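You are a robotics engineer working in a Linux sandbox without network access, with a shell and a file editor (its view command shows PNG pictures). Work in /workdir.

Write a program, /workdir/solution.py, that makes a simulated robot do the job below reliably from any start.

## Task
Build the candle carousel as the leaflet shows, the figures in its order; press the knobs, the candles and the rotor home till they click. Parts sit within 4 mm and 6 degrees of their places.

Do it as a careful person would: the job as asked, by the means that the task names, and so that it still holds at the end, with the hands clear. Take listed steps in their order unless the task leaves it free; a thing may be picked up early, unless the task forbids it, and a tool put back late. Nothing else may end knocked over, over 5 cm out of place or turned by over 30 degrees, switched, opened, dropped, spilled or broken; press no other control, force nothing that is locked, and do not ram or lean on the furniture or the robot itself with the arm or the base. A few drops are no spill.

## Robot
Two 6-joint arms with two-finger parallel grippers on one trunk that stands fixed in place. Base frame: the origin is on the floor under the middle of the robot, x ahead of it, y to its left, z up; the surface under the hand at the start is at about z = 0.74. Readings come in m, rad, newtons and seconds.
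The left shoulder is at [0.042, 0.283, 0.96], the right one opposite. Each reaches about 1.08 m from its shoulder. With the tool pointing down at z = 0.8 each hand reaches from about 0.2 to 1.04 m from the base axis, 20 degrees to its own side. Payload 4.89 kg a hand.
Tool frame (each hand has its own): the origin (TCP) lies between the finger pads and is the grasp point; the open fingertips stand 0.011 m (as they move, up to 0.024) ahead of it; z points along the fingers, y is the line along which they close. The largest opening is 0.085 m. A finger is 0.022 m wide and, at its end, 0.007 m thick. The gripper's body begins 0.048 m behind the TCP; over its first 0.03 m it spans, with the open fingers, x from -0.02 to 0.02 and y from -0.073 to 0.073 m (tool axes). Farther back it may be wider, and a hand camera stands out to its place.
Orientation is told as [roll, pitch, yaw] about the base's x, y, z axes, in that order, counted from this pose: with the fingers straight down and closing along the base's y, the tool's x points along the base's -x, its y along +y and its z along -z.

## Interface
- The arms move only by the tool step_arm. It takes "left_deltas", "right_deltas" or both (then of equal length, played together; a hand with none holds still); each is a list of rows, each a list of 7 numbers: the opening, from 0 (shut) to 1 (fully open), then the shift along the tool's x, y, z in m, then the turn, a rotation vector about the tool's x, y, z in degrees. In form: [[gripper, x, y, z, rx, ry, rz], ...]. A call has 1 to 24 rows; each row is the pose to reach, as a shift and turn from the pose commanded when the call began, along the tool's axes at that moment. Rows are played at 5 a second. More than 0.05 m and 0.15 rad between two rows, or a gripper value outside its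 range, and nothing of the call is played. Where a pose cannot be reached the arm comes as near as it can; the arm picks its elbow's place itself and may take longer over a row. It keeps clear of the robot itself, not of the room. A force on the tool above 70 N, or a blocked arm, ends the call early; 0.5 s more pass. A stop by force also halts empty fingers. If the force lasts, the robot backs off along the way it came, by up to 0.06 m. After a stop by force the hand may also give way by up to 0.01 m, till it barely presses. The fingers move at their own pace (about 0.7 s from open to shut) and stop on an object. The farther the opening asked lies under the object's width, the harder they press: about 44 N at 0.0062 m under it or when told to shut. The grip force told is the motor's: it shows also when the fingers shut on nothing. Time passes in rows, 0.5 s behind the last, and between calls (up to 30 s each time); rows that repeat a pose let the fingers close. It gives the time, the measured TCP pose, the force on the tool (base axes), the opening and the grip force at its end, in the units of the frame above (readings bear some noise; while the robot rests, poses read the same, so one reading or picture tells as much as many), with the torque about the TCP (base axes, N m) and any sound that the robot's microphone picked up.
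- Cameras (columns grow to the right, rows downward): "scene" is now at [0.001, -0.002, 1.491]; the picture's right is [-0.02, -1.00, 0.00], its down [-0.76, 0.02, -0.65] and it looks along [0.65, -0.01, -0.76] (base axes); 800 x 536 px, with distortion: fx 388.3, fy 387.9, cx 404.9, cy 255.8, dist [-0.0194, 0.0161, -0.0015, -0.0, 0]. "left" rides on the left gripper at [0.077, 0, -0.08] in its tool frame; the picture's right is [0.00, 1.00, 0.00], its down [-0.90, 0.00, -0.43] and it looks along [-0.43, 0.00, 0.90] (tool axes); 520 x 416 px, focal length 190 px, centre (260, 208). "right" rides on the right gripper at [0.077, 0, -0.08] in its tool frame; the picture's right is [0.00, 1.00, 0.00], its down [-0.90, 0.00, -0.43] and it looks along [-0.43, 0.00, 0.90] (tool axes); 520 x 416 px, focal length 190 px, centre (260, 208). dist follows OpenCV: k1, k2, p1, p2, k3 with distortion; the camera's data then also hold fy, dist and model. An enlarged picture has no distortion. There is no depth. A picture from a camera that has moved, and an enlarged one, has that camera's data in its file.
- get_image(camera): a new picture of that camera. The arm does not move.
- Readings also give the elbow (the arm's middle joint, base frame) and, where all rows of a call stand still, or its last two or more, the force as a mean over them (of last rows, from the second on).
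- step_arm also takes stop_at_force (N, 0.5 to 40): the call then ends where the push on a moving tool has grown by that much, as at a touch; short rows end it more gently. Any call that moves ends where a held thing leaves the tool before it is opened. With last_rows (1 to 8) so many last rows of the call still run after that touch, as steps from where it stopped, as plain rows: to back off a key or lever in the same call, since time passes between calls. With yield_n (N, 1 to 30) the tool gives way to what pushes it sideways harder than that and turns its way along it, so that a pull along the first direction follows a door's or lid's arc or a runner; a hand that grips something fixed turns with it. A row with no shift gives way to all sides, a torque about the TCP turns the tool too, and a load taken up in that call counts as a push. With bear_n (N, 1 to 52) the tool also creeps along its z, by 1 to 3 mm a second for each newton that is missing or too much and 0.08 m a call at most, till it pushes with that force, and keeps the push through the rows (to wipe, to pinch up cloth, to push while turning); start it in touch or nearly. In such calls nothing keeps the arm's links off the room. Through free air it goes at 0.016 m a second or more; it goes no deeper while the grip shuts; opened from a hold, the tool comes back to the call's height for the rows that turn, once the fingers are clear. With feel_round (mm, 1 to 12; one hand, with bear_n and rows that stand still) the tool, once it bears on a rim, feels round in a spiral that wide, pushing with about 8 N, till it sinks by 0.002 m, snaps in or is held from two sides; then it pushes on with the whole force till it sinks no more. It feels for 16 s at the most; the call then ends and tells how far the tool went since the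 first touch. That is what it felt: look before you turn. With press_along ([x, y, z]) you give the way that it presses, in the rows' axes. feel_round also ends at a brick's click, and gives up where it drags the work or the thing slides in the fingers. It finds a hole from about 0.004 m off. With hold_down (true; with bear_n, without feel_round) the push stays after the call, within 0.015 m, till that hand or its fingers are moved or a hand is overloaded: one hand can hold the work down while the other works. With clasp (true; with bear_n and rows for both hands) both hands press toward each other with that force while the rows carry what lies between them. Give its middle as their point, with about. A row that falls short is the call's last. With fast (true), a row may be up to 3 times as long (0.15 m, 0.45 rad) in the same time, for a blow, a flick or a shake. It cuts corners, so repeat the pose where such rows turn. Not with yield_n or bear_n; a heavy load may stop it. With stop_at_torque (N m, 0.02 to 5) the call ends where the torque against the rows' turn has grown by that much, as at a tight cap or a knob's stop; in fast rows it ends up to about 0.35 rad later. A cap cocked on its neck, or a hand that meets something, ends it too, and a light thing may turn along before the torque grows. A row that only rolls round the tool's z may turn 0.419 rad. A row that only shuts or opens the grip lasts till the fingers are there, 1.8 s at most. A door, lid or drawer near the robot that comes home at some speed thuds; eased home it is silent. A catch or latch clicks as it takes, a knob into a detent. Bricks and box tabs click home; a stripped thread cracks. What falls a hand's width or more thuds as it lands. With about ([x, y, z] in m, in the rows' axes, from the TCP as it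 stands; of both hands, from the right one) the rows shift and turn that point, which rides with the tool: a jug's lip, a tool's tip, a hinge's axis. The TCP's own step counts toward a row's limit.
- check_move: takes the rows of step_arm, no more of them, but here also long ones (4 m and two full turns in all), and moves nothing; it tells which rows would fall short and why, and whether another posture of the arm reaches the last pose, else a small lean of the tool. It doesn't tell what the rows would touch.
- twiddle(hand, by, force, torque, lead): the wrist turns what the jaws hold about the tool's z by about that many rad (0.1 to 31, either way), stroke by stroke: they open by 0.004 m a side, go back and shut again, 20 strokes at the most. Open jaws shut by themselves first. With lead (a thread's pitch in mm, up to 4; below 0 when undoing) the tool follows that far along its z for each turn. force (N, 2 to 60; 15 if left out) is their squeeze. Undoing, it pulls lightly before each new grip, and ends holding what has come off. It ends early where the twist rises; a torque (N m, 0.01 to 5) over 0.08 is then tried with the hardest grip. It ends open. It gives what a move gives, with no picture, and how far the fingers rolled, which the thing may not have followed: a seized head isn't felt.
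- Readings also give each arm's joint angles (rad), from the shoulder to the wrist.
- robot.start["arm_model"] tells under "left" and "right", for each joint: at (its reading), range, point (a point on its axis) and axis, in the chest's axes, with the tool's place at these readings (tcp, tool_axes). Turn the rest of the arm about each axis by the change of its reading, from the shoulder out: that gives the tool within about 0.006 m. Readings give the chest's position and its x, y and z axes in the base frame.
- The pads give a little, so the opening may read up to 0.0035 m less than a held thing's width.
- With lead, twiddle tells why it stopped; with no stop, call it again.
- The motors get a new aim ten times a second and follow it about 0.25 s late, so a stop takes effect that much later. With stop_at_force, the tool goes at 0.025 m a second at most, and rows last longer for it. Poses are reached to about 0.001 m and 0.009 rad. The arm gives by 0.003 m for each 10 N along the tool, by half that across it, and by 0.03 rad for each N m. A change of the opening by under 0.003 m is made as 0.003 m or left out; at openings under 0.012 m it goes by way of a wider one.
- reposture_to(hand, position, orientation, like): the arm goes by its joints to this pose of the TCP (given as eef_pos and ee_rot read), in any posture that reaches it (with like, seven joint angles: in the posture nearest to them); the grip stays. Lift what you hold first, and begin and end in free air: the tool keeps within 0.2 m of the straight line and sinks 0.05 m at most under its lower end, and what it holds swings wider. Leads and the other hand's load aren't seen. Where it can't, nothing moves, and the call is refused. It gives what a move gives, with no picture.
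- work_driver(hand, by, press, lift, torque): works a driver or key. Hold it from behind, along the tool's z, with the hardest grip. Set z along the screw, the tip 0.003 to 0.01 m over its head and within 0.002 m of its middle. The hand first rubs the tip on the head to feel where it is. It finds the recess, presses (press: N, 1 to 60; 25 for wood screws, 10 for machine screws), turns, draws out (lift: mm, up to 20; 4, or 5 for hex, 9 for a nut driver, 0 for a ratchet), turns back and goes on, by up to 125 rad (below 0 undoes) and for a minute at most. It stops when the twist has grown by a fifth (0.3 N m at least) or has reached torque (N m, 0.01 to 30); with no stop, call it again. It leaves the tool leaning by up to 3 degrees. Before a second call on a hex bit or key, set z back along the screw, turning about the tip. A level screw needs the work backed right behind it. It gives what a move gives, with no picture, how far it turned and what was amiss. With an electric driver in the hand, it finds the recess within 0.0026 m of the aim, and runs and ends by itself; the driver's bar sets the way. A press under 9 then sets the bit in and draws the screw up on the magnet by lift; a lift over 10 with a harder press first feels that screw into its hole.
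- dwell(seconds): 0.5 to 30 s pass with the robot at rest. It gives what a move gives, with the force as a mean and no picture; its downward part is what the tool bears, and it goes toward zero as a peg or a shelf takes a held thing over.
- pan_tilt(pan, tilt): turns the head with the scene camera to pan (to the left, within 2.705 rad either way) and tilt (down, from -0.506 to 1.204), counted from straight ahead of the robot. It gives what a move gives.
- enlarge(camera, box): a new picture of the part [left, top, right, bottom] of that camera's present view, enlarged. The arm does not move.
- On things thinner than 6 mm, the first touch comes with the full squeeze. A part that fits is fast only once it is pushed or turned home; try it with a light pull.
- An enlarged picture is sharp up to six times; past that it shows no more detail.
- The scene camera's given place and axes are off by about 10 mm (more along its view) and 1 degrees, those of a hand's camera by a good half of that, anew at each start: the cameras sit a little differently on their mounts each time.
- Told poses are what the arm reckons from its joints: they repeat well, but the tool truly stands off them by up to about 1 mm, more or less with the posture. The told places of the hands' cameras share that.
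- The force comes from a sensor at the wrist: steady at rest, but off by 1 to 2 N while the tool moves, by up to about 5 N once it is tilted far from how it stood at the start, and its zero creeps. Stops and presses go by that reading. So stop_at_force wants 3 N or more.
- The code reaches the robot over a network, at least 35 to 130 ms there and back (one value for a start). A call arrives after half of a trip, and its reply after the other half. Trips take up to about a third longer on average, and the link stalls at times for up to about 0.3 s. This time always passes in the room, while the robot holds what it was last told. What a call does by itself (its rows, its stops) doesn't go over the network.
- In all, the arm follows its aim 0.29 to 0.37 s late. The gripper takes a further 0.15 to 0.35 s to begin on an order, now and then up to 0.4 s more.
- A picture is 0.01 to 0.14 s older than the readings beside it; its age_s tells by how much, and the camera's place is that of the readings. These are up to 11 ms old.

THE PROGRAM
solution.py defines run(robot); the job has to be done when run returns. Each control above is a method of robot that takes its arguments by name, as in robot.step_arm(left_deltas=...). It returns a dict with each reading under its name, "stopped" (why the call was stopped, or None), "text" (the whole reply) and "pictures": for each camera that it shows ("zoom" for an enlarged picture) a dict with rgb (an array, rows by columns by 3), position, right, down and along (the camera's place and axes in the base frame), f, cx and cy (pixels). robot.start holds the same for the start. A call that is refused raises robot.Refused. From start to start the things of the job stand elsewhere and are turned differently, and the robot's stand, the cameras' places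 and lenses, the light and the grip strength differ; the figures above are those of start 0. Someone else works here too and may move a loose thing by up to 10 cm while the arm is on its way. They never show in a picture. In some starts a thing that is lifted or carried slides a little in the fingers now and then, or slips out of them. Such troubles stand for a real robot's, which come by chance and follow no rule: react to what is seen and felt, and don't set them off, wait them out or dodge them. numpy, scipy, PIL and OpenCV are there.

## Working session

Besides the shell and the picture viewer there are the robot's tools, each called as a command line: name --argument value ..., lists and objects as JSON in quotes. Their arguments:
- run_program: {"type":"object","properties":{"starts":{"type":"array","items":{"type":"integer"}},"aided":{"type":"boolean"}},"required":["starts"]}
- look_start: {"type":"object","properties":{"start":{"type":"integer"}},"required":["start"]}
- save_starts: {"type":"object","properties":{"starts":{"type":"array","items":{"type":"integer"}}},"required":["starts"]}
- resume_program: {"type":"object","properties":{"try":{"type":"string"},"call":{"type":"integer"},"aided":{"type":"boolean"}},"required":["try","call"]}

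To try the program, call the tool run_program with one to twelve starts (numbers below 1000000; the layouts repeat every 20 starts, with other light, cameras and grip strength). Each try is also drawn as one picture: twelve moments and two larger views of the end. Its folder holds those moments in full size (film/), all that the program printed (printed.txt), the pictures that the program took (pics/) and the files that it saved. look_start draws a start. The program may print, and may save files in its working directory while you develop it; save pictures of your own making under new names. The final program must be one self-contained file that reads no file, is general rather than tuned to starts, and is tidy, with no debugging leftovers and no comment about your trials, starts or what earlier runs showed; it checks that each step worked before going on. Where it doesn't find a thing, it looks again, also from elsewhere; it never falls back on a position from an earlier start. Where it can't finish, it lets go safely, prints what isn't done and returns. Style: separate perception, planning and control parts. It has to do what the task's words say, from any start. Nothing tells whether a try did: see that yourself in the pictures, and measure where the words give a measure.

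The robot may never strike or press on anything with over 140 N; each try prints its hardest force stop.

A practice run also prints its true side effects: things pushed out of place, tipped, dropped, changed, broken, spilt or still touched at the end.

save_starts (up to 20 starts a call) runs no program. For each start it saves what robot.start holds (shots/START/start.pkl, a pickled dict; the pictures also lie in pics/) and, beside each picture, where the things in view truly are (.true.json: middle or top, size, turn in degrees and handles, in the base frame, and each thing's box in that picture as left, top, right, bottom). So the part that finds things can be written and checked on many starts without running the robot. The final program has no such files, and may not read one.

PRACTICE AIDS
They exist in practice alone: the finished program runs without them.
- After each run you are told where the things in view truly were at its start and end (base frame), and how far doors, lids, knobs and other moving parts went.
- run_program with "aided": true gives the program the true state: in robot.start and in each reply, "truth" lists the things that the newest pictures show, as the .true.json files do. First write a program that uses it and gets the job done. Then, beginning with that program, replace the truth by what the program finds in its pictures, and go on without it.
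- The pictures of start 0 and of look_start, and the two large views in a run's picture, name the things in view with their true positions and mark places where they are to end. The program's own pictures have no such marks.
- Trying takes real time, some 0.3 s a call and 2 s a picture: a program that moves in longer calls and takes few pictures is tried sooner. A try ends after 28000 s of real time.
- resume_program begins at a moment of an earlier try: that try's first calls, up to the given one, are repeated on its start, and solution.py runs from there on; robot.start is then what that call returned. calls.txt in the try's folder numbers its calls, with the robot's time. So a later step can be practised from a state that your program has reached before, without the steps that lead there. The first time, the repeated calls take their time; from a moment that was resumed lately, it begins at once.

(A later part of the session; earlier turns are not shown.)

```bash
cd /workdir; (python tmp/a16.py 022_start26,026_start27,021_start9 > tmp/o1.txt 2>&1 & python tmp/a16.py 026_start28,026_start25 > tmp/o2.txt 2>&1; wait); cat tmp/o1.txt tmp/o2.txt; grep -n -A45 "knob slipped" runs/030_start36/full.txt | cut -c1-170 | head -80
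```

```text
start26 0 [0.49, -0.1]   1*  1*  1*  1*  1*  1*  1*  1*  1*  1*  1*  1*  1*  1*  1*  1*  1*  1*
start26 2 [0.49, -0.1]    1   1   1   1   1   1   1   1   2   1   1   1   1   1   1   1   1   1
start27 0 [0.52, -0.02]    1   1   1   1   1   1   1   1   1   2   2   2   1   1   1   2   2   1
start27 2 [0.52, -0.02]    3   3   3   3   3   3   3   3   3   3  1*  1*   3   3   3   3   3   3
Traceback (most recent call last):
  File "/workdir/tmp/a16.py", line 14, in <module>
    job,s=fresh(run,3); step=FIGURE_STEPS[fi]
          ~~~~~^^^^^^^
  File "/workdir/tmp/a16.py", line 6, in fresh
    job=state(run,i); s=job.scene; s.lost=[]; s.headroom=0; s.checked=getattr(s,'checked',set())
  File "<string>", line 10, in state
FileNotFoundError: [Errno 2] No such file or directory: '/workdir/runs/021_start9/state_3.pkl'
start28 0 [0.58, -0.07]    2   2   2   2   2   2   2   2   2   2   1   1   2   2   1   2   2   2
start28 2 [0.58, -0.07]    2   2   2   1   1   1   1   1   1   2   2   2   2   2   2   2   2   2
start25 0 [0.62, -0.03]    1   1   1   1   1   2   1   1   1   2   2   2   1   1   1   1   1   1
start25 2 [0.62, -0.03]    1   1   1   1   1   1   2   1   1   2   1   1   1   1   1   1   1   1
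453:Trouble: the knob slipped out of the fingers.
454-[625]   fit#271 sharpen base q0.93 [ 0.3  0.  -0.3 -0.   0.  -0. ]
455-[625]   fit#272 measure_seated spindle q0.90 [-0.7 -0.1  0.   0.2  0.4  0. ]
456-[625]   fit#273 measure_seated turntable q0.89 [ 0.5  0.4  0.  -0.3  0.2  0. ]
457-[625]   fit#274 measure_seated post q0.90 [ 0.2 -0.  -0.   0.2 -0.2  0. ]
458-[625]   fit#275 measure_seated post q0.91 [ 0.2  0.2  0.   0.  -0.  -0. ]
459-[625]   fit#276 measure_seated crossbar q0.92 [-0.8  0.2 -0.1  0.3 -0.3  0. ]
460-[625]   fit#277 measure_seated knob q0.88 [ 0.1  1.1 -0.   0.5 -0.1  0. ]
461-[660]   fit#278 measure_freely knob q0.61 [-0.1  2.3  1.7  7.6  0.5  4.9]
462-[660]   fit#279 measure_freely knob q0.58 [-0.   1.3  2.   1.8 -2.4 -1.5]
463-[660]   fit#280 measure_freely knob q0.64 [-0.8  0.9 -1.4  4.7 12.4  5.7]
464-[660]   fit#281 measure_freely knob q0.65 [ 1.7 -0.2  3.6 -2.6  0.1 -1.6]
465-[660]   fit#282 measure_freely knob q0.64 [-3.   0.1 -2.6 -3.9  2.4  4.5]
466-[660]   fit#283 measure_freely knob q0.55 [ -2.2   3.    3.7  -0.3 -11.2   3.1]
467-[660]   fit#284 measure_freely knob q0.26 [-0.6  0.1  0.  -0.3  8.8 -1.9]
468-[660]   fit#285 measure_freely knob q0.12 [-0.8 -0.4 -0.  -6.4  2.8  7.1]
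469-[660]   fit#286 measure_freely knob q0.58 [ 0.3  1.4  1.7  1.1 -2.3 -1.9]
470-[660]   fit#287 measure_freely knob q0.64 [-0.1  5.9  0.9 13.6 -1.2  1.4]
471-[660]   fit#288 measure_freely knob q0.48 [-0.5 -0.5 -2.7  7.3 -5.6 -2.9]
472-[660]   fit#289 measure_freely knob q0.74 [-1.2  1.5  2.4  0.7 -3.4 -3.6]
473-[660]   fit#290 measure_freely knob q0.71 [-0.  -1.2  3.9 -1.9  7.3  7.4]
474-[660]   fit#291 measure_freely knob q0.63 [-1.9  3.4  3.2 -3.7 -4.9 -8.9]
475-[660]   fit#292 measure_freely knob q0.61 [-1.6  4.   3.5 -1.4 -2.  -3.7]
476-[660]   fit#293 measure_freely knob q0.70 [-1.  -1.5 -1.  -0.2 -4.4 -3.4]
477-[660]   fit#294 measure_freely knob q0.50 [-0.7 -1.1 -3.2 -6.4  4.4  3.1]
478-[660]   fit#295 measure_freely knob q0.76 [  1.1  -5.3  -7.6 -10.9  -2.1   6.4]
479-[660]   fit#296 measure_freely knob q0.65 [-0.8 -5.7  5.4 -2.5 16.3 18.6]
480-[668]   fit#297 measure_freely knob q0.19 [ 0.4  0.2 -0.   0.8 -1.7 -0.3]
481-[668]   fit#298 measure_freely knob q0.22 [ 0.1 -1.1  0.7 -5.4  1.1  0.9]
482-[668]   fit#299 measure_freely knob q0.24 [-0.2  0.4 -0.7 -2.2  1.   1.1]
483-[668]   fit#300 measure_freely knob q0.19 [ 0.3 -0.8 -0.4 -0.  -2.1  2. ]
484-[668]   fit#301 measure_freely knob q0.20 [-0.2  0.4  0.8  0.1  0.5 -1.7]
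485-[668]   fit#302 measure_freely knob q0.17 [ 0.3 -0.2  0.8 -3.1  0.4  2.4]
486-[668]   fit#303 measure_freely knob q0.13 [-0.5 -0.6  0.7 -1.  -2.2 -2.3]
487-[668]   fit#304 measure_freely knob q0.16 [ 0.1  0.4  1.2 -2.3 -3.4  0.6]
488-[668]   fit#305 measure_freely knob q0.29 [-0.3  0.1  0.3 -1.6 -1.5  2.2]
489-[668]   fit#306 measure_freely knob q0.22 [ 0.3  0.   0.4  0.5 -0.1 -0.2]
490-[668]   fit#307 measure_freely knob q0.17 [ 0.3 -0.4 -0.8 -2.9 -1.  -0.4]
491-[668]   CONFIRM knob 3 [ 784. -528.  749.] lean 58 q0.76 -> []
492-[668]  recovered; loose: WANTED ['knob']
493-[668] STEP 10 knob 
494-Trouble: no knob was found.
495-[687]   fit#308 sharpen base q0.95 [ 0.1 -0.  -0.1 -0.   0.   0. ]
496-[687]   fit#309 measure_seated spindle q0.94 [-0.5 -0.3  0.   0.1  0.4  0. ]
497-[687]   fit#310 measure_seated turntable q0.90 [-0.2  0.1 -0.   0.  -0.1 -0. ]
498-[687]   fit#311 measure_seated post q0.91 [ 0.2 -0.1 -0.   0.3 -0.1  0. ]
```

```bash
cd /workdir; cat src/fallen.py src/search.py
```

```text
from search import *
# ======================================================================================
# Perception, part 3: searching for a part that has fallen, and may rest anyhow on anything.
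# ======================================================================================

FALL_HEIGHTS = np.arange(4, 110, 4) * MM


def closest_views(views, point, count=10):
    showing = [view for view in views if view.shows(view.project(point), 10)]
    return sorted(showing, key=lambda view: view.pixel_size(point))[:count]


def coloured_spots(kind, views, floor, area, others):
    """Points over an area at which the views agree on this kind's colour, and how well; none on other things."""
    spots = np.vstack([table_grid(area, 4 * MM, floor + height).reshape(-1, 3) for height in FALL_HEIGHTS])
    total, count = colour_sums(kind.colour, spots, views)
    shares = total / (count + 1)
    spots, shares = spots[shares > 0.3], shares[shares > 0.3]
    apart = cKDTree(np.vstack([other.cloud for other in others])).query(spots)[0] > 4 * MM
    return spots[apart], shares[apart]


def posed(kind, axes, spots):
    """Poses with these axes that put the middle of a kind's main colour on these spots."""
    poses = np.tile(np.eye(4), (len(axes), 1, 1))
    poses[:, :3, :3], poses[:, :3, 3] = axes, spots - axes @ kind.core
    return poses


def best_coloured(kind, lean, spots, shares, views, floor, limit=3):
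    """The poses that lean about so much and fit the colours best: many are drawn at random, and a few improved."""
    random = np.random.default_rng(0)
    count = int(np.clip(20 * len(spots) * kind.length / 0.05, 3000, 30000))
    angles = random.uniform(-np.pi, np.pi, (count, 3)) * (1, 0, 1) + np.outer(random.normal(lean, 10 * DEG, count), (0, 1, 0))
    cores = random.choice(spots, count, p=shares ** 4 / np.sum(shares ** 4))
    poses = posed(kind, Rotation.from_euler("ZYZ", angles).as_matrix(), cores)
    poses = poses[np.minimum(poses[:, 2, 3], poses[:, 2, 3] + poses[:, 2, 2] * kind.height) > floor - 6 * MM]
    scores, found = colour_scores(kind, poses, views), []
    while len(found) < limit and scores.max(initial=0) > 0.1:
        pose = poses[scores.argmax()]
        for spread in np.array([5, 5, 3, 3, 2, 1]) * MM:
            steps = random.normal(0, spread, (200, 6)) * np.linspace(0, 1, 200)[:, None] ** 0.3
            trials = posed(kind, Rotation.from_rotvec(2 * steps[:, 3:] / kind.length).as_matrix() @ pose[:3, :3],
                           transform(pose, kind.core) + steps[:, :3])
            pose = trials[colour_scores(kind, trials, views).argmax()]
        found.append(pose)
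        gaps = poses[:, :3, :3] @ kind.core + poses[:, :3, 3] - transform(poses[scores.argmax()], kind.core)
        scores[np.linalg.norm(gaps, axis=1) < max(kind.length / 4, 12 * MM)] = 0
    return found


def measure_freely(thing, views, others):
    """Measures a thing that may be a few millimetres off in every way."""
    kind, pose = thing.kind, thing.pose
    if kind.wheel:
        pose = aligned(kind, pose, views, 6 * MM, others, turn_known=False)
    for step in (2 * MM, 1 * MM):
        x, y, z = pose[:3, :3].T * step
        swings = turns(pose, transform(pose, kind.middle), *(2 * np.array([x, y, z]) / kind.length))
        along, across, spin = ((x, (z, y), swings[1:]) if kind is CROSSBAR else (z, (x, y), swings[:2]))
        for sweeps in ([(shifts(along)[0], 7)], [(row, 2) for row in (*shifts(*across), *spin)]):
            pose = best_aligned(kind, pose_grid(pose, *sweeps), views, step, others)[1]
    swing = min(6 * MM / kind.length, 10 * DEG)
    freedom = np.vstack([shifts(*np.eye(3) * 3 * MM), turns(pose, transform(pose, kind.middle), *np.eye(3) * swing)])
    seen = fit(Thing(kind, pose), views, freedom, slack=2 * MM, others=others)
    if lean_of(seen.pose) < 6 * DEG:
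        level = Thing(kind, upright(seen.middle - kind.middle, heading(seen.pose[:3, 0])))
        level = fit(level, views, table_freedom(level, 2 * MM), others=others)
        return level if level.quality > seen.quality - 0.03 else seen
    return seen


def top_contrast(thing, views):
    """How much the hole or the wick that marks a thing's top stands out."""
    if not thing.kind.telltale:
        return 0.0
    height, radius = thing.kind.telltale
    spot, ring = (transform(thing.pose, circle(each, height) * MM) for each in (0.6, radius))
    tones = [[lookup(view.smooth(1.0), view.project(points)) for points in (spot, ring)] for view in views]
    return np.mean([np.linalg.norm(inner - np.median(outer, axis=0), axis=1).max() for inner, outer in tones])


def look_alikes(thing):
    """The poses that a round thing's own may be mistaken for."""
    kind = thing.kind
    choices = [thing.pose[:3, :3] @ END_OVER_END]
    if kind.height < 3 * kind.radius:
        choices = [np.eye(3), END_OVER_END, *(about_z(k * np.pi / 4) @ turn([0, np.pi / 2, 0]) for k in range(8))]
    return [] if kind.symmetry else [make_pose(thing.middle - axes @ kind.middle, axes) for axes in choices]


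def merit(thing, views):
    """How well a thing fits the views, by its edges, its colours and the mark on its top."""
    if thing.kind is not BEARING and stands_on_head(thing.pose):
        return 0.0
    return thing.quality + 0.5 * (likeness(thing, views) + top_contrast(thing, closest_views(views, thing.middle)))


def measure_anyhow(kind, pose, views, others):
    middle = transform(pose, kind.middle)
    near = [other for other in others if np.linalg.norm(other.middle - middle) < 0.12 + other.kind.length / 2]
    return measure_freely(Thing(kind, pose), closest_views(views, middle), near)


def best_way_round(thing, views, others):
    """The thing measured in that of its look-alike poses which fits best; None if none fits."""
    best = max((measure_anyhow(thing.kind, pose, views, others) for pose in (thing.pose, *look_alikes(thing))),
               key=lambda seen: merit(seen, views))
    return best if best.quality > 0.55 and likeness(best, views) > 0.15 else None


def find_fallen(kind, views, floor, area, others, hints):
    """The likeliest thing of this kind over an area, apart from the other things, or None; hints: poses to try."""
    spots, shares = coloured_spots(kind, views, floor, area, others)
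    leans = () if not len(spots) else (0,) if kind.symmetry else (0, np.pi / 2)
    roughs = [pose for lean in leans for pose in best_coloured(kind, lean, spots, shares, views, floor)]
    best = max((measure_anyhow(kind, pose, views, others) for pose in (*roughs, *hints)),
               key=lambda thing: likeness(thing, views), default=None)
    return best_way_round(best, views, others) if best and likeness(best, views) > 0.1 else None
from vision import *
# ======================================================================================
# Perception, part 2: searching the table for things.
# ======================================================================================

TABLE_HEIGHT = 0.74
WORK_AREA = np.array([(0.2, -0.75), (1.15, 0.75)])


def table_grid(area, spacing, height):
    xs, ys = (np.arange(low, high, spacing) for low, high in area.T)
    return np.stack(np.meshgrid(xs, ys, [height], indexing="ij"), axis=-1)[:, :, 0]


def table_tone(views):
    """The commonest tone in the middle of the table."""
    grid = table_grid(np.array([(0.35, -0.45), (0.85, 0.45)]), 0.01, TABLE_HEIGHT)
    pixels = [view.project(grid) for view in views]
    tones = np.vstack([tone_of(lookup(view.rgb, at[view.shows(at)])) for view, at in zip(views, pixels)])
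    tone = np.median(tones, axis=0)
    for _ in range(6):
        tone = np.median(tones[np.all(np.abs(tones - tone) < (0.4, 0.08, 0.1), axis=1)], axis=0)
    return tone


def colour_sums(name, points, views):
    """How much of a colour the views see at each point, and how many of them see the point."""
    total, count = np.zeros((2, *points.shape[:-1]), np.float32)
    for view in views:
        pixels = view.project(points)
        seen = view.shows(pixels)
        seen[seen] = lookup(view.masked, pixels[seen]) == 0
        total[seen] += lookup(view.colour(name), pixels[seen])
        count += seen
    return total, count


def colour_scores(kind, poses, views):
    """How well the colours fit a thing of this kind at each pose: 1 at best, 0 on the bare table."""
    if len(poses) > 4000:
        return np.concatenate([colour_scores(kind, half, views) for half in np.array_split(poses, 2)])

    def share(name, points):
        world = (points * MM) @ poses[:, :3, :3].transpose(0, 2, 1) + poses[:, None, :3, 3]
        total, count = colour_sums(name, world, views)
        return total / (count + 0.06 * np.sqrt(len(views))), count > 0

    marks = np.mean([share(*mark)[0].mean(axis=1) for mark in kind.marks], axis=0)
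    spill, seen = share(*kind.margins)
    return marks - spill.sum(axis=1) / np.maximum(seen.sum(axis=1), 1)


@functools.lru_cache
def lying_pose(kind):
    """How a round part lies on its side: its top toward x, its middle over the origin."""
    weight = np.average(kind.cloud[:, 2], weights=np.hypot(*kind.cloud[:, :2].T)) * UP
    choices = [turn([0, angle * DEG, 0]) for angle in np.arange(80, 110, 0.25)]
    axes = max(choices, key=lambda axes: ((kind.cloud - weight) @ axes[2]).min())
    return make_pose(-(axes @ kind.middle) * (1, 1, 0) - UP * (kind.cloud @ axes[2]).min(), axes)


def resting_poses(kind, lying, spacing):
    """The ways in which a thing can rest with its middle over the origin."""
    if lying:
        count = int(np.clip(np.pi * kind.height / spacing, 16, 72))
        return np.array([upright((0, 0, 0), yaw) @ lying_pose(kind) for yaw in np.arange(count) * 2 * np.pi / count])
    period = 2 * np.pi / max(kind.symmetry, 1)
    count = int(period * kind.radius / spacing / 1.5) if kind.symmetry and not kind.wheel else 1
    return np.array([upright((0, 0, 0), yaw) for yaw in np.arange(count) * period / count])


def candidates(kind, lying, views, floor, area=WORK_AREA, limit=6):
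    """The places where the colours look most like a thing of this kind, as (score, pose), best first."""
    spacing = np.clip(kind.radius / 10, 3 * MM, 20 * MM)
    rests = resting_poses(kind, lying, spacing)
    marks, margins = (transform(rests[0], points * MM) for _, points in (kind.marks[0], kind.margins))
    core, rim = (points[np.hypot(*points[:, :2].T).argmin()] for points in (marks, margins))
    grid = table_grid(area, spacing, floor)
    total, count = colour_sums(kind.marks[0][0], grid + UP * core[2], views)
    inside = ndimage.maximum_filter(total / (count + 0.1), 2 * round(np.hypot(*core[:2]) / spacing) + 1)
    outside = ndimage.minimum_filter(total / (count + 0.1), 2 * round(np.hypot(*rim[:2]) / spacing) + 5)
    spots = grid[inside - outside > 0.3]
    if not len(spots):
        return []
    poses = np.tile(rests, (len(spots), 1, 1, 1))
    poses[:, :, :3, 3] += spots[:, None]
    poses = poses.reshape(-1, 4, 4)
    scores = colour_scores(kind, poses, views)
    middles, found = poses[:, :3, :3] @ kind.middle + poses[:, :3, 3], []
    while len(found) < limit and scores.max() > 0.1:
        best = scores.argmax()
        found.append((scores[best], poses[best]))
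        scores[np.linalg.norm(middles - middles[best], axis=1) < max(kind.radius, kind.height / 2 * lying, 15 * MM)] = 0
    return found


def aligned(kind, pose, views, reach, others=(), turn_known=True):
    """The pose slid over the table by up to `reach`, and turned, till its outline lies on edges."""
    step, middle = reach / 3, transform(pose, kind.middle)
    slides = [(row, 3) for row in shifts((step, 0, 0), (0, step, 0))]
    if not (kind.symmetry or lies(pose)):
        return best_aligned(kind, pose_grid(pose, *slides), views, step, others)[1]
    swing = min(step / max(kind.radius, kind.height / 2), 8 * DEG)
    sweep = (turns(pose, middle, UP * swing)[0], 3)
    pose = best_aligned(kind, pose_grid(pose, *slides, sweep), views, step, others)[1]
    if kind.wheel and not turn_known:
        sweep = (np.r_[0, 0, 0, UP * 2.5 * DEG], 4)
        starts = [pose @ upright((0, 0, 0), yaw) for yaw in np.arange(0, 2 * np.pi / kind.symmetry, 22.5 * DEG)]
        slides = [(row / 2, 1) for row, _ in slides]
        pose = max((best_aligned(kind, pose_grid(start, *slides, sweep), views, step, others) for start in starts),
                   key=lambda found: found[0])[1]
    return pose


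def table_freedom(thing, reach):
    """How a thing that rests on a level surface may be off."""
    freedom = shifts((reach, 0, 0), (0, reach, 0), (0, 0, 1.2 * MM))
    if thing.kind.symmetry or lies(thing.pose):
        freedom = np.vstack([freedom, turns(thing.pose, thing.middle, UP * 10 * DEG)])
    return freedom


def sharpen(thing, views, reach, others=(), turn_known=True):
    """Measures a resting thing that is within `reach` of where it is thought to be."""
    start = Thing(thing.kind, aligned(thing.kind, thing.pose, views, reach, others, turn_known))
    return fit(start, views, table_freedom(start, reach), slack=reach / 2, others=others)


def nearest_turn(thing, pose):
    """Of the poses in which a thing looks the same, the one that is turned most like this pose."""
    yaw = heading((inverse(thing.pose) @ pose)[:3, 0])
    return thing.pose @ upright((0, 0, 0), yaw - wrap(yaw, 2 * np.pi / thing.kind.symmetry))


def find_base(cameras, views):
    """Finds the base and uses it to correct the cameras' mounts."""
    for camera in cameras:
        camera.table_tone = table_tone([view for view in views if view.camera is camera])
    for _, rough in candidates(BASE, False, views, TABLE_HEIGHT, limit=3):
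        sightings = []
        for camera in cameras:
            own = [view for view in views if view.camera is camera]
            camera.correction = np.eye(4)
            base = Thing(BASE, aligned(BASE, rough, own, 18 * MM, turn_known=False))
            for slack in (12 * MM, 4 * MM):
                base = calibrate(own, base, slack, 0.3 * MM)
            sightings += [(view, base) for view in own if view.shows(view.project(base.middle))]
        for _, seen in sightings:
            seen.pose = nearest_turn(seen, base.pose)
        base = calibrate(views, base, 3 * MM, 0.3 * MM, sightings)
        if base.quality > 0.7:
            return base
    return None


def recalibrate(views, base):
    """Corrects a camera's mount anew, from close views of the base."""
    sightings = []
    for view in views:
        sweeps = [(row, 4) for row in shifts(*np.eye(3) * 3 * MM)]
        start = Thing(BASE, best_aligned(BASE, pose_grid(base.pose, *sweeps), [view], 3 * MM)[1])
        seen = fit(start, [view], np.diag([0.005] * 3 + [0.02] * 3), slack=3 * MM)
        if seen.quality > 0.7:
            sightings.append((view, seen))
    return calibrate(views, base, 2 * MM, 2 * MM, sightings)


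def table_top(views, floor):
    """A grid over the table's plane, and which of its points are on the table."""
    grid = table_grid(WORK_AREA + [(-0.1, -0.25), (0.1, 0.25)], 5 * MM, floor)
    total, count = colour_sums("table", grid, views)
    labels, _ = ndimage.label(ndimage.binary_opening(total > 0.6 * count + 0.1, iterations=2))
    bare = labels == np.bincount(labels[labels > 0]).argmax()
    hull = cv2.convexHull(cv2.findNonZero(bare.astype(np.uint8)))
    return grid, cv2.fillConvexPoly(np.zeros(bare.shape, np.uint8), hull, 1) > 0


def find_stands(views, grid, on_table):
    """The leaflet stands: oblongs of paper on the table, with a sheet that leans one way or the other."""
    total, count = colour_sums("paper", grid, views)
    paper = ndimage.binary_opening(ndimage.binary_fill_holes((total > 0.6 * count) & on_table), np.ones((9, 9)))
    found, stands = [], []
    for contour in cv2.findContours(paper.astype(np.uint8), cv2.RETR_EXTERNAL, cv2.CHAIN_APPROX_NONE)[0]:
        columns, rows = cv2.approxPolyDP(contour, 2.5, True)[:, 0].T
        corners = grid[rows, columns]
        for start, end in zip(corners, np.roll(corners, 1, axis=0)):
            if np.linalg.norm(end - start) < 0.15:
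                continue
            for corner, other, side in itertools.product((start, end), (start, end), (-1, 1)):
                along = unit(other - corner)
                middle = corner + STAND_PLATE.half[1] * along + STAND_PLATE.half[0] * side * np.cross(UP, along)
                pose = upright(middle, heading(along) + np.pi / 2)
                covered = STAND_PLATE.distance(transform(inverse(pose), grid[::3, ::3])) < 1 * MM
                if along.any() and covered.any() and paper[::3, ::3][covered].mean() > 0.6:
                    found += [sharpen(Thing(STAND, pose @ upright((0, 0, 0), half)), views, 15 * MM)
                              for half in (0, np.pi)]
    for stand in sorted(found, key=lambda stand: -stand.quality):
        if stand.quality > 0.65 and all(np.linalg.norm(stand.middle - other.middle) > 0.4 for other in stands):
            stands.append(stand)
    return stands


def find_part(kind, views, floor, lying, area=WORK_AREA, others=(), tries=3):
    """The likeliest thing of this kind that stands, or lies, on the table; or None."""
    found = []
    for _, rough in candidates(kind, lying, views, floor, area, tries):
        middle = make_pose(transform(rough, kind.middle))
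        for yaw in (0, np.pi) if lying else (0,):
            pose = middle @ upright((0, 0, 0), yaw) @ inverse(middle) @ rough
            thing = sharpen(Thing(kind, pose), views, max(6 * MM, kind.radius / 7), others, turn_known=False)
            found.append((likeness(thing, views), thing))
    score, thing = max(found, key=lambda pair: pair[0], default=(0, None))
    return thing if score > 0.25 else None


def likeness(thing, views):
    return thing.quality * colour_scores(thing.kind, thing.pose[None], views)[0]


def find_clutter(views, grid, on_table):
    """Points that fill whatever else stands on the table: no view sees the table's colour through them."""
    total, count = colour_sums("table", grid + UP * 3 * MM, views)
    covered = ndimage.binary_opening((total < 0.35 * count) & ndimage.binary_erosion(on_table, iterations=3))
    layer, points = grid[::2, ::2][covered[::2, ::2]] + UP * 3 * MM, [np.zeros((0, 3))]
    for _ in range(20):
        points.append(layer)
        layer = layer + UP * 15 * MM
        total, count = colour_sums("table", layer, views)
        layer = layer[total < 0.35 * count]
    return np.vstack([*points, *(each + UP * 12 * MM for each in points)])
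```

```bash
cd /workdir; cat src/vision.py
```

```text
from leaflet import *
# ======================================================================================
# Perception, part 1: views, and fitting a known shape to the edges in them.
# ======================================================================================

SHAPE_DOUBT = 0.3 * MM
MOUNT_DOUBT = (0.006, 0.006, 0.01, 0.012, 0.012, 0.012)


class Camera:
    """A hand camera: its told mount, the correction found for it, and how it sees the table's colour."""

    def __init__(self, picture, tool):
        self.mount = make_pose(CAMERA_PLACE, (inverse(tool) @ told_pose(picture))[:3, :3])
        self.optics = picture["f"], picture["cx"], picture["cy"]
        self.size = picture["rgb"].shape[1::-1]
        self.correction = np.eye(4)
        self.table_tone = np.zeros(3)

    def box_around(self, tool, points, room):
        """The part of the picture that shows these points with some room (m) around them."""
        focal, cx, cy = self.optics
        local = transform(inverse(tool @ self.mount @ self.correction), points)
        depth = np.maximum(local[:, 2:], 0.02)
        pixels, pad = local[:, :2] / depth * focal + (cx, cy), focal * room / depth
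        low, high = (pixels - pad).min(axis=0), (pixels + pad).max(axis=0)
        size = np.array(self.size, float)
        half = size / 2 * np.clip(((high - low) / size).max(), 1 / 6, 1)
        centre = np.clip((low + high) / 2, half, size - half)
        return [int(round(value)) for value in (*(centre - half), *(centre + half))]


def told_pose(picture):
    left, _, right = np.linalg.svd(np.c_[picture["right"], picture["down"], picture["along"]])
    return make_pose(picture["position"], left @ right)


def tone_of(rgb):
    """Log brightness, log red / green and log green / blue."""
    logs = np.log(rgb.astype(np.float32) + 6)
    red, green, blue = logs[..., 0], logs[..., 1], logs[..., 2]
    return np.stack([logs.mean(axis=-1), red - green, green - blue], axis=-1)


def ramp(value, zero, one):
    return np.clip((value - zero) / (one - zero), 0, 1)


def lookup(image, pixels):
    """Bilinear samples of an image at an array of (column, row)."""
    flat = pixels.reshape(-1, 2).astype(np.float32)
    padded = np.zeros((-(-max(len(flat), 1) // 1024) * 1024, 2), np.float32)
    padded[:len(flat)] = flat
    samples = cv2.remap(image, padded.reshape(-1, 1024, 2), None, cv2.INTER_LINEAR, borderMode=cv2.BORDER_REPLICATE)
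    return samples.reshape(len(padded), -1)[:len(flat)].reshape(pixels.shape[:-1] + image.shape[2:])


# Colours, told by their tone relative to the table top, which cancels the light and the camera's cast.
COLOURS = {
    "red": lambda light, red, yellow: ramp(red, 0.4, 0.65),
    "green": lambda light, red, yellow: ramp(red, -0.3, -0.5),
    "white": lambda light, red, yellow: ramp(yellow, -0.06, -0.16) * ramp(red, 0.02, -0.05)
    * ramp(red, -0.45, -0.3) * ramp(light, -0.9, -0.6),
    "black": lambda light, red, yellow: ramp(light, -0.2, -0.55) * ramp(red + yellow, -0.12, -0.3),
    "walnut": lambda light, red, yellow: ramp(light, -0.12, -0.32) * ramp(red - 0.5 * yellow, 0.04, 0.12)
    * ramp(red, 0.85, 0.6),
    "brass": lambda light, red, yellow: ramp(yellow, 0.2, 0.5) * ramp(red, -0.4, -0.25),
    "beech": lambda light, red, yellow: ramp(yellow, 0.04, 0.1) * ramp(yellow, 0.55, 0.4) * ramp(red, 0.02, 0.06)
    * ramp(red, 0.45, 0.3),
    "pale": lambda light, red, yellow: ramp(light, -0.1, 0.35) * ramp(yellow, -0.32, -0.22),
    "paper": lambda light, red, yellow: ndimage.binary_fill_holes((red + yellow < -0.18) & (light > -1.2)),
    "table": lambda light, red, yellow: ramp(np.abs(red), 0.13, 0.08) * ramp(np.abs(yellow), 0.17, 0.11)
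    * ramp(light, -0.9, -0.6),
}


class View:
    """One picture with the camera's place; the hand that carries the camera, and its load, hide part of it."""

    def __init__(self, picture, camera, opening, load=None):
        self.rgb, self.camera, self.told = picture["rgb"], camera, told_pose(picture)
        self.focal = picture["f"]
        self.centre = np.array([picture["cx"], picture["cy"]]) - 0.5
        self.size = np.array(self.rgb.shape[1::-1])
        self.tool = self.told @ inverse(camera.mount)
        self.screens = [([block for block, _ in hand_blocks(opening) if block not in CAMERA_BLOCKS], self.tool)]
        if load:
            self.screens.append((load.kind.solids, self.tool @ load.pose))
        self.cache = {}
        self.mask([])

    @property
    def pose(self):
        return self.told @ self.camera.correction

    def project(self, points):
        local = transform(inverse(self.pose), points)
        return local[..., :2] / np.maximum(local[..., 2:], 1e-3) * self.focal + self.centre

    def shows(self, pixels, border=2):
        return np.all((pixels > border) & (pixels < self.size - 1 - border), axis=-1)

    def mask(self, things):
        """Takes the pixels that the hand and these things cover out of the search for other things."""
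        self.masked = np.zeros(self.rgb.shape[:2], np.uint8)
        for solids, frame in (*self.screens, *((thing.kind.solids, thing.pose) for thing in things)):
            for solid in solids:
                points = transform(frame, solid.shell)
                points = points[transform(inverse(self.pose), points)[:, 2] > 0.01]
                if len(points) > 2:
                    hull = cv2.convexHull(np.round(self.project(points)).astype(np.int32))
                    cv2.fillConvexPoly(self.masked, hull, 1)
                    cv2.polylines(self.masked, [hull], True, 1, 3)

    def pixel_size(self, point):
        return max(transform(inverse(self.pose), point)[2], 0.02) / self.focal

    def smooth(self, blur):
        blur = round(2 * blur) / 2
        if blur not in self.cache:
            self.cache[blur] = cv2.GaussianBlur(np.log(self.rgb.astype(np.float32) + 25), (0, 0), blur)
        return self.cache[blur]

    def colour(self, name):
        if name not in self.cache:
            tone = tone_of(cv2.GaussianBlur(self.rgb, (0, 0), 0.8)) - self.camera.table_tone
            self.cache[name] = COLOURS[name](*np.moveaxis(tone, -1, 0)).astype(np.float32)
        return self.cache[name]

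    def outline(self, kind, pose, others=()):
        """The visible edges of a thing, as points and tangents in its own frame."""
        place = self.pose[:3, 3]
        eye = transform(inverse(pose), place)
        spacing = max(4 * self.pixel_size(transform(pose, kind.middle)), 0.6 * MM)
        points, tangents = map(np.vstack, zip(*(solid.edges(eye, spacing) for solid in kind.solids)))
        keep = self.shows(self.project(transform(pose, points)))
        points, tangents = points[keep], tangents[keep]
        screens = [(kind.solids, pose), *self.screens, *((other.kind.solids, other.pose) for other in others)]
        for (solids, frame), margin in zip(screens, [0.15 * MM] + [-0.4 * MM] * len(screens)):
            into = inverse(frame)
            keep = ~hidden_by(solids, transform(into @ pose, points), transform(into, place), margin)
            points, tangents = points[keep], tangents[keep]
        return points, tangents

    def normals(self, points, tangents):
        run = unit(self.project(points + 0.1 * MM * tangents) - self.project(points))
        return np.stack([run[..., 1], -run[..., 0]], axis=-1)

    def match(self, points, tangents, reach):
        """Finds an edge within `reach` pixels of each point.

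        Gives how each point's image moves across its edge as the point moves, the gaps, and the contrasts.
        """
        pixels, normals = self.project(points), self.normals(points, tangents)
        offsets = np.arange(-np.ceil(2 * reach) - 3, np.ceil(2 * reach) + 4) / 2
        across = pixels[:, None] + offsets[:, None] * normals[:, None]
        along = normals[:, None, ::-1] * (1.5, -1.5)
        profile = sum(lookup(self.smooth(1.0), across + k * along) for k in (-1, 0, 1)) / 3
        slope, offsets = np.linalg.norm(profile[:, 2:] - profile[:, :-2], axis=-1), offsets[1:-1]
        peaks = (slope[:, 1:-1] >= slope[:, :-2]) & (slope[:, 1:-1] >= slope[:, 2:])
        merit = np.sqrt(slope[:, 1:-1]) * peaks * np.exp(-(offsets[1:-1] / reach) ** 2)
        rows, best = np.arange(len(points)), merit.argmax(axis=1) + 1
        before, peak, after = (slope[rows, best + k] for k in (-1, 0, 1))
        gaps = offsets[best] + 0.25 * np.clip((before - after) / np.minimum(before - 2 * peak + after, -1e-9), -2, 2)
        return self.motion(points, normals), gaps, ramp(peak * (merit.max(axis=1) > 0), 0.012, 0.045)

    def motion(self, points, directions):
        """How fast each point's image moves in its direction as the point moves along x, y and z."""
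        slant = np.sum(directions * (self.project(points) - self.centre), axis=1, keepdims=True) / self.focal
        depth = transform(inverse(self.pose), points)[:, 2:]
        return np.c_[directions, -slant] @ self.pose[:3, :3].T * self.focal / depth


@dataclass(eq=False)
class Thing:
    """A thing at a pose; quality is the share of its visible outline that was found on edges."""
    kind: Kind
    pose: np.ndarray
    quality: float = 1.0

    @property
    def middle(self):
        return transform(self.pose, self.kind.middle)

    @property
    def cloud(self):
        return transform(self.pose, self.kind.cloud)


def shifts(*vectors):
    """Ways in which a pose may be off, as rows of (shift, turn), each one standard deviation long."""
    return np.c_[np.array(vectors, float), np.zeros((len(vectors), 3))]


def turns(pose, pivot, *vectors):
    return np.c_[np.cross(vectors, pose[:3, 3] - pivot), np.array(vectors, float)]


def best_aligned(kind, poses, views, step, others=(), pull=0.0):
    """Of nearby poses, `step` metres apart, the one whose outline lies on the most edges, with its score.

    pull: the share of its score that a pose loses for each metre that it is from the middle one.
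    """
    poses = np.array(poses)
    nominal, scores = poses[len(poses) // 2], np.zeros(len(poses))
    for view in views:
        points, tangents = view.outline(kind, nominal, others)
        if len(points) < 8:
            continue
        pick = np.linspace(0, len(points) - 1, min(len(points), 220)).astype(int)
        points, tangents = points[pick], tangents[pick]
        blur = np.clip(0.45 * step / view.pixel_size(transform(nominal, kind.middle)), 1.0, 5.0)
        image = view.smooth(blur)
        for chunk in np.array_split(np.arange(len(poses)), len(poses) // 1500 + 1):
            axes = poses[chunk, :3, :3].transpose(0, 2, 1)
            world = points @ axes + poses[chunk, None, :3, 3]
            pixels, normals = view.project(world), blur * view.normals(world, tangents @ axes)
            across, along = (np.linalg.norm(lookup(image, pixels + d) - lookup(image, pixels - d), axis=-1)
                             for d in (normals, normals[..., ::-1] * (1, -1)))
            contrast = np.maximum(across - along, 0)
            scores[chunk] += np.sum(contrast / (contrast + 0.12) * view.shows(pixels), axis=1)
    scores = (scores + 1) * (1 - pull * np.linalg.norm((poses - nominal)[:, :3] @ np.r_[kind.middle, 1], axis=1))
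    return scores.max(), poses[scores.argmax()]


def edge_equations(view, pose, outline, reach):
    """Weighted least-squares rows for a shift and turn of the pose, and how many points sit on edges."""
    points, tangents = transform(pose, outline[0]), outline[1] @ pose[:3, :3].T
    doubt = SHAPE_DOUBT / view.pixel_size(points.mean(axis=0))
    reach = max(reach, 1.5 * doubt)
    motion, gaps, contrast = view.match(points, tangents, reach)
    weights = contrast / (1 + (gaps / (0.35 * reach)) ** 2) * min(1.0, 60 / len(points)) / (0.6 ** 2 + doubt ** 2)
    rows = np.c_[motion, np.cross(points - pose[:3, 3], motion)]
    return rows, gaps, weights, np.sum(contrast * ramp(np.abs(gaps) / max(1.0, 0.7 * doubt), 1.8, 1.0))


def fit(thing, views, freedom, start=None, slack=1.5 * MM, others=()):
    """Refines a thing's pose on the edges, within `freedom` of its present pose."""
    pose = thing.pose if start is None else start
    state = np.linalg.lstsq(freedom.T, offset(thing.pose, pose), rcond=None)[0]
    for round_, share in enumerate((1, 1, 0.7, 0.5, 0.35, 0.25, 0.2, 0.2)):
        if round_ in (0, 3):
            outlines = [(view, view.outline(thing.kind, pose, others)) for view in views]
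            outlines = [(view, outline) for view, outline in outlines if len(outline[0]) >= 8]
        system, pull, found = np.eye(len(state)), -state, 0.0
        for view, outline in outlines:
            reach = np.clip(share * slack / view.pixel_size(transform(pose, thing.kind.middle)), 2.0, 14.0)
            rows, gaps, weights, hits = edge_equations(view, pose, outline, reach)
            rows = rows @ freedom.T
            system, pull, found = system + rows.T * weights @ rows, pull + rows.T @ (weights * gaps), found + hits
        step = np.linalg.solve(system, pull)
        state, pose = state + step, nudged(pose, step @ freedom)
    return Thing(thing.kind, pose, found / max(sum(len(outline[0]) for _, outline in outlines), 1))


def pose_grid(pose, *sweeps):
    """Poses around one pose; each sweep is (row of shift and turn for one step, steps to either side)."""
    ranges = [np.arange(-count, count + 1) for _, count in sweeps]
    steps = np.array(list(itertools.product(*ranges))) @ np.array([row for row, _ in sweeps])
    poses = np.tile(np.eye(4), (len(steps), 1, 1))
    poses[:, :3, :3] = Rotation.from_rotvec(steps[:, 3:]).as_matrix() @ pose[:3, :3]
    poses[:, :3, 3] = pose[:3, 3] + steps[:, :3]
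    return poses


def point_equations(view, pose, points, targets):
    """Least-squares rows, gaps and weights that bring points of a thing onto given pixels."""
    points, directions = np.tile(transform(pose, points), (2, 1)), np.repeat(np.eye(2), len(points), axis=0)
    motion = view.motion(points, directions)
    gaps = np.sum((np.tile(targets, (2, 1)) - view.project(points)) * directions, axis=1)
    return np.c_[motion, np.cross(points - pose[:3, 3], motion)], gaps, np.ones(len(gaps))


def calibration_step(prior, pose, equations, height_doubt):
    """One step toward the camera mounts and the base pose that meet each (view, rows, gaps, weights)."""
    cameras = list(dict.fromkeys(view.camera for view, *_ in equations))
    doubts = np.r_[0.02, 0.02, height_doubt, 0.001, 0.001, 0.05, np.tile(MOUNT_DOUBT, len(cameras))]
    system = np.eye(len(doubts))
    pull = -np.concatenate([offset(prior, pose), *(offset(np.eye(4), each.correction) for each in cameras)]) / doubts
    for view, rows, gaps, weights in equations:
        axes, lever = view.pose[:3, :3], pose[:3, 3] - view.pose[:3, 3]
        own = -np.c_[rows[:, :3] @ axes, (rows[:, 3:] + np.cross(lever, rows[:, :3])) @ axes]
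        rows = np.hstack([rows, *(own * (each is view.camera) for each in cameras)]) * doubts
        system, pull = system + rows.T * weights @ rows, pull + rows.T @ (weights * gaps)
    steps = (np.linalg.solve(system, pull) * doubts).reshape(-1, 6)
    for camera, step in zip(cameras, steps[1:]):
        camera.correction = camera.correction @ nudged(np.eye(4), step)
    return nudged(pose, steps[0])


def calibrate(views, base, slack, height_doubt, sightings=()):
    """Finds the cameras' true mounts, with the base's pose, from views of the base from several sides.

    sightings: (view, the base where that view shows it), to start from if a mount is far off.
    """
    pose, points = base.pose, circle(70, 25) * MM
    targets = [(view, view.project(transform(seen.pose, points))) for view, seen in sightings]
    for _ in range(3 if targets else 0):
        equations = [(view, *point_equations(view, pose, points, pixels)) for view, pixels in targets]
        pose = calibration_step(base.pose, pose, equations, height_doubt)
    for round_, share in enumerate((1, 1, 0.7, 0.5, 0.3, 0.2, 0.1, 0.1, 0.1, 0.1)):
        if round_ in (0, 4):
            outlines = [(view, view.outline(BASE, pose)) for view in views]
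            outlines = [(view, outline) for view, outline in outlines if len(outline[0]) >= 40]
        reaches = [np.clip(share * slack / view.pixel_size(pose[:3, 3]), 2.0, 10.0) for view, _ in outlines]
        found = [(view, *edge_equations(view, pose, outline, reach)) for (view, outline), reach in zip(outlines, reaches)]
        pose = calibration_step(base.pose, pose, [each[:4] for each in found], height_doubt)
    return Thing(BASE, pose, sum(each[4] for each in found) / max(sum(len(outline[0]) for _, outline in outlines), 1))
```

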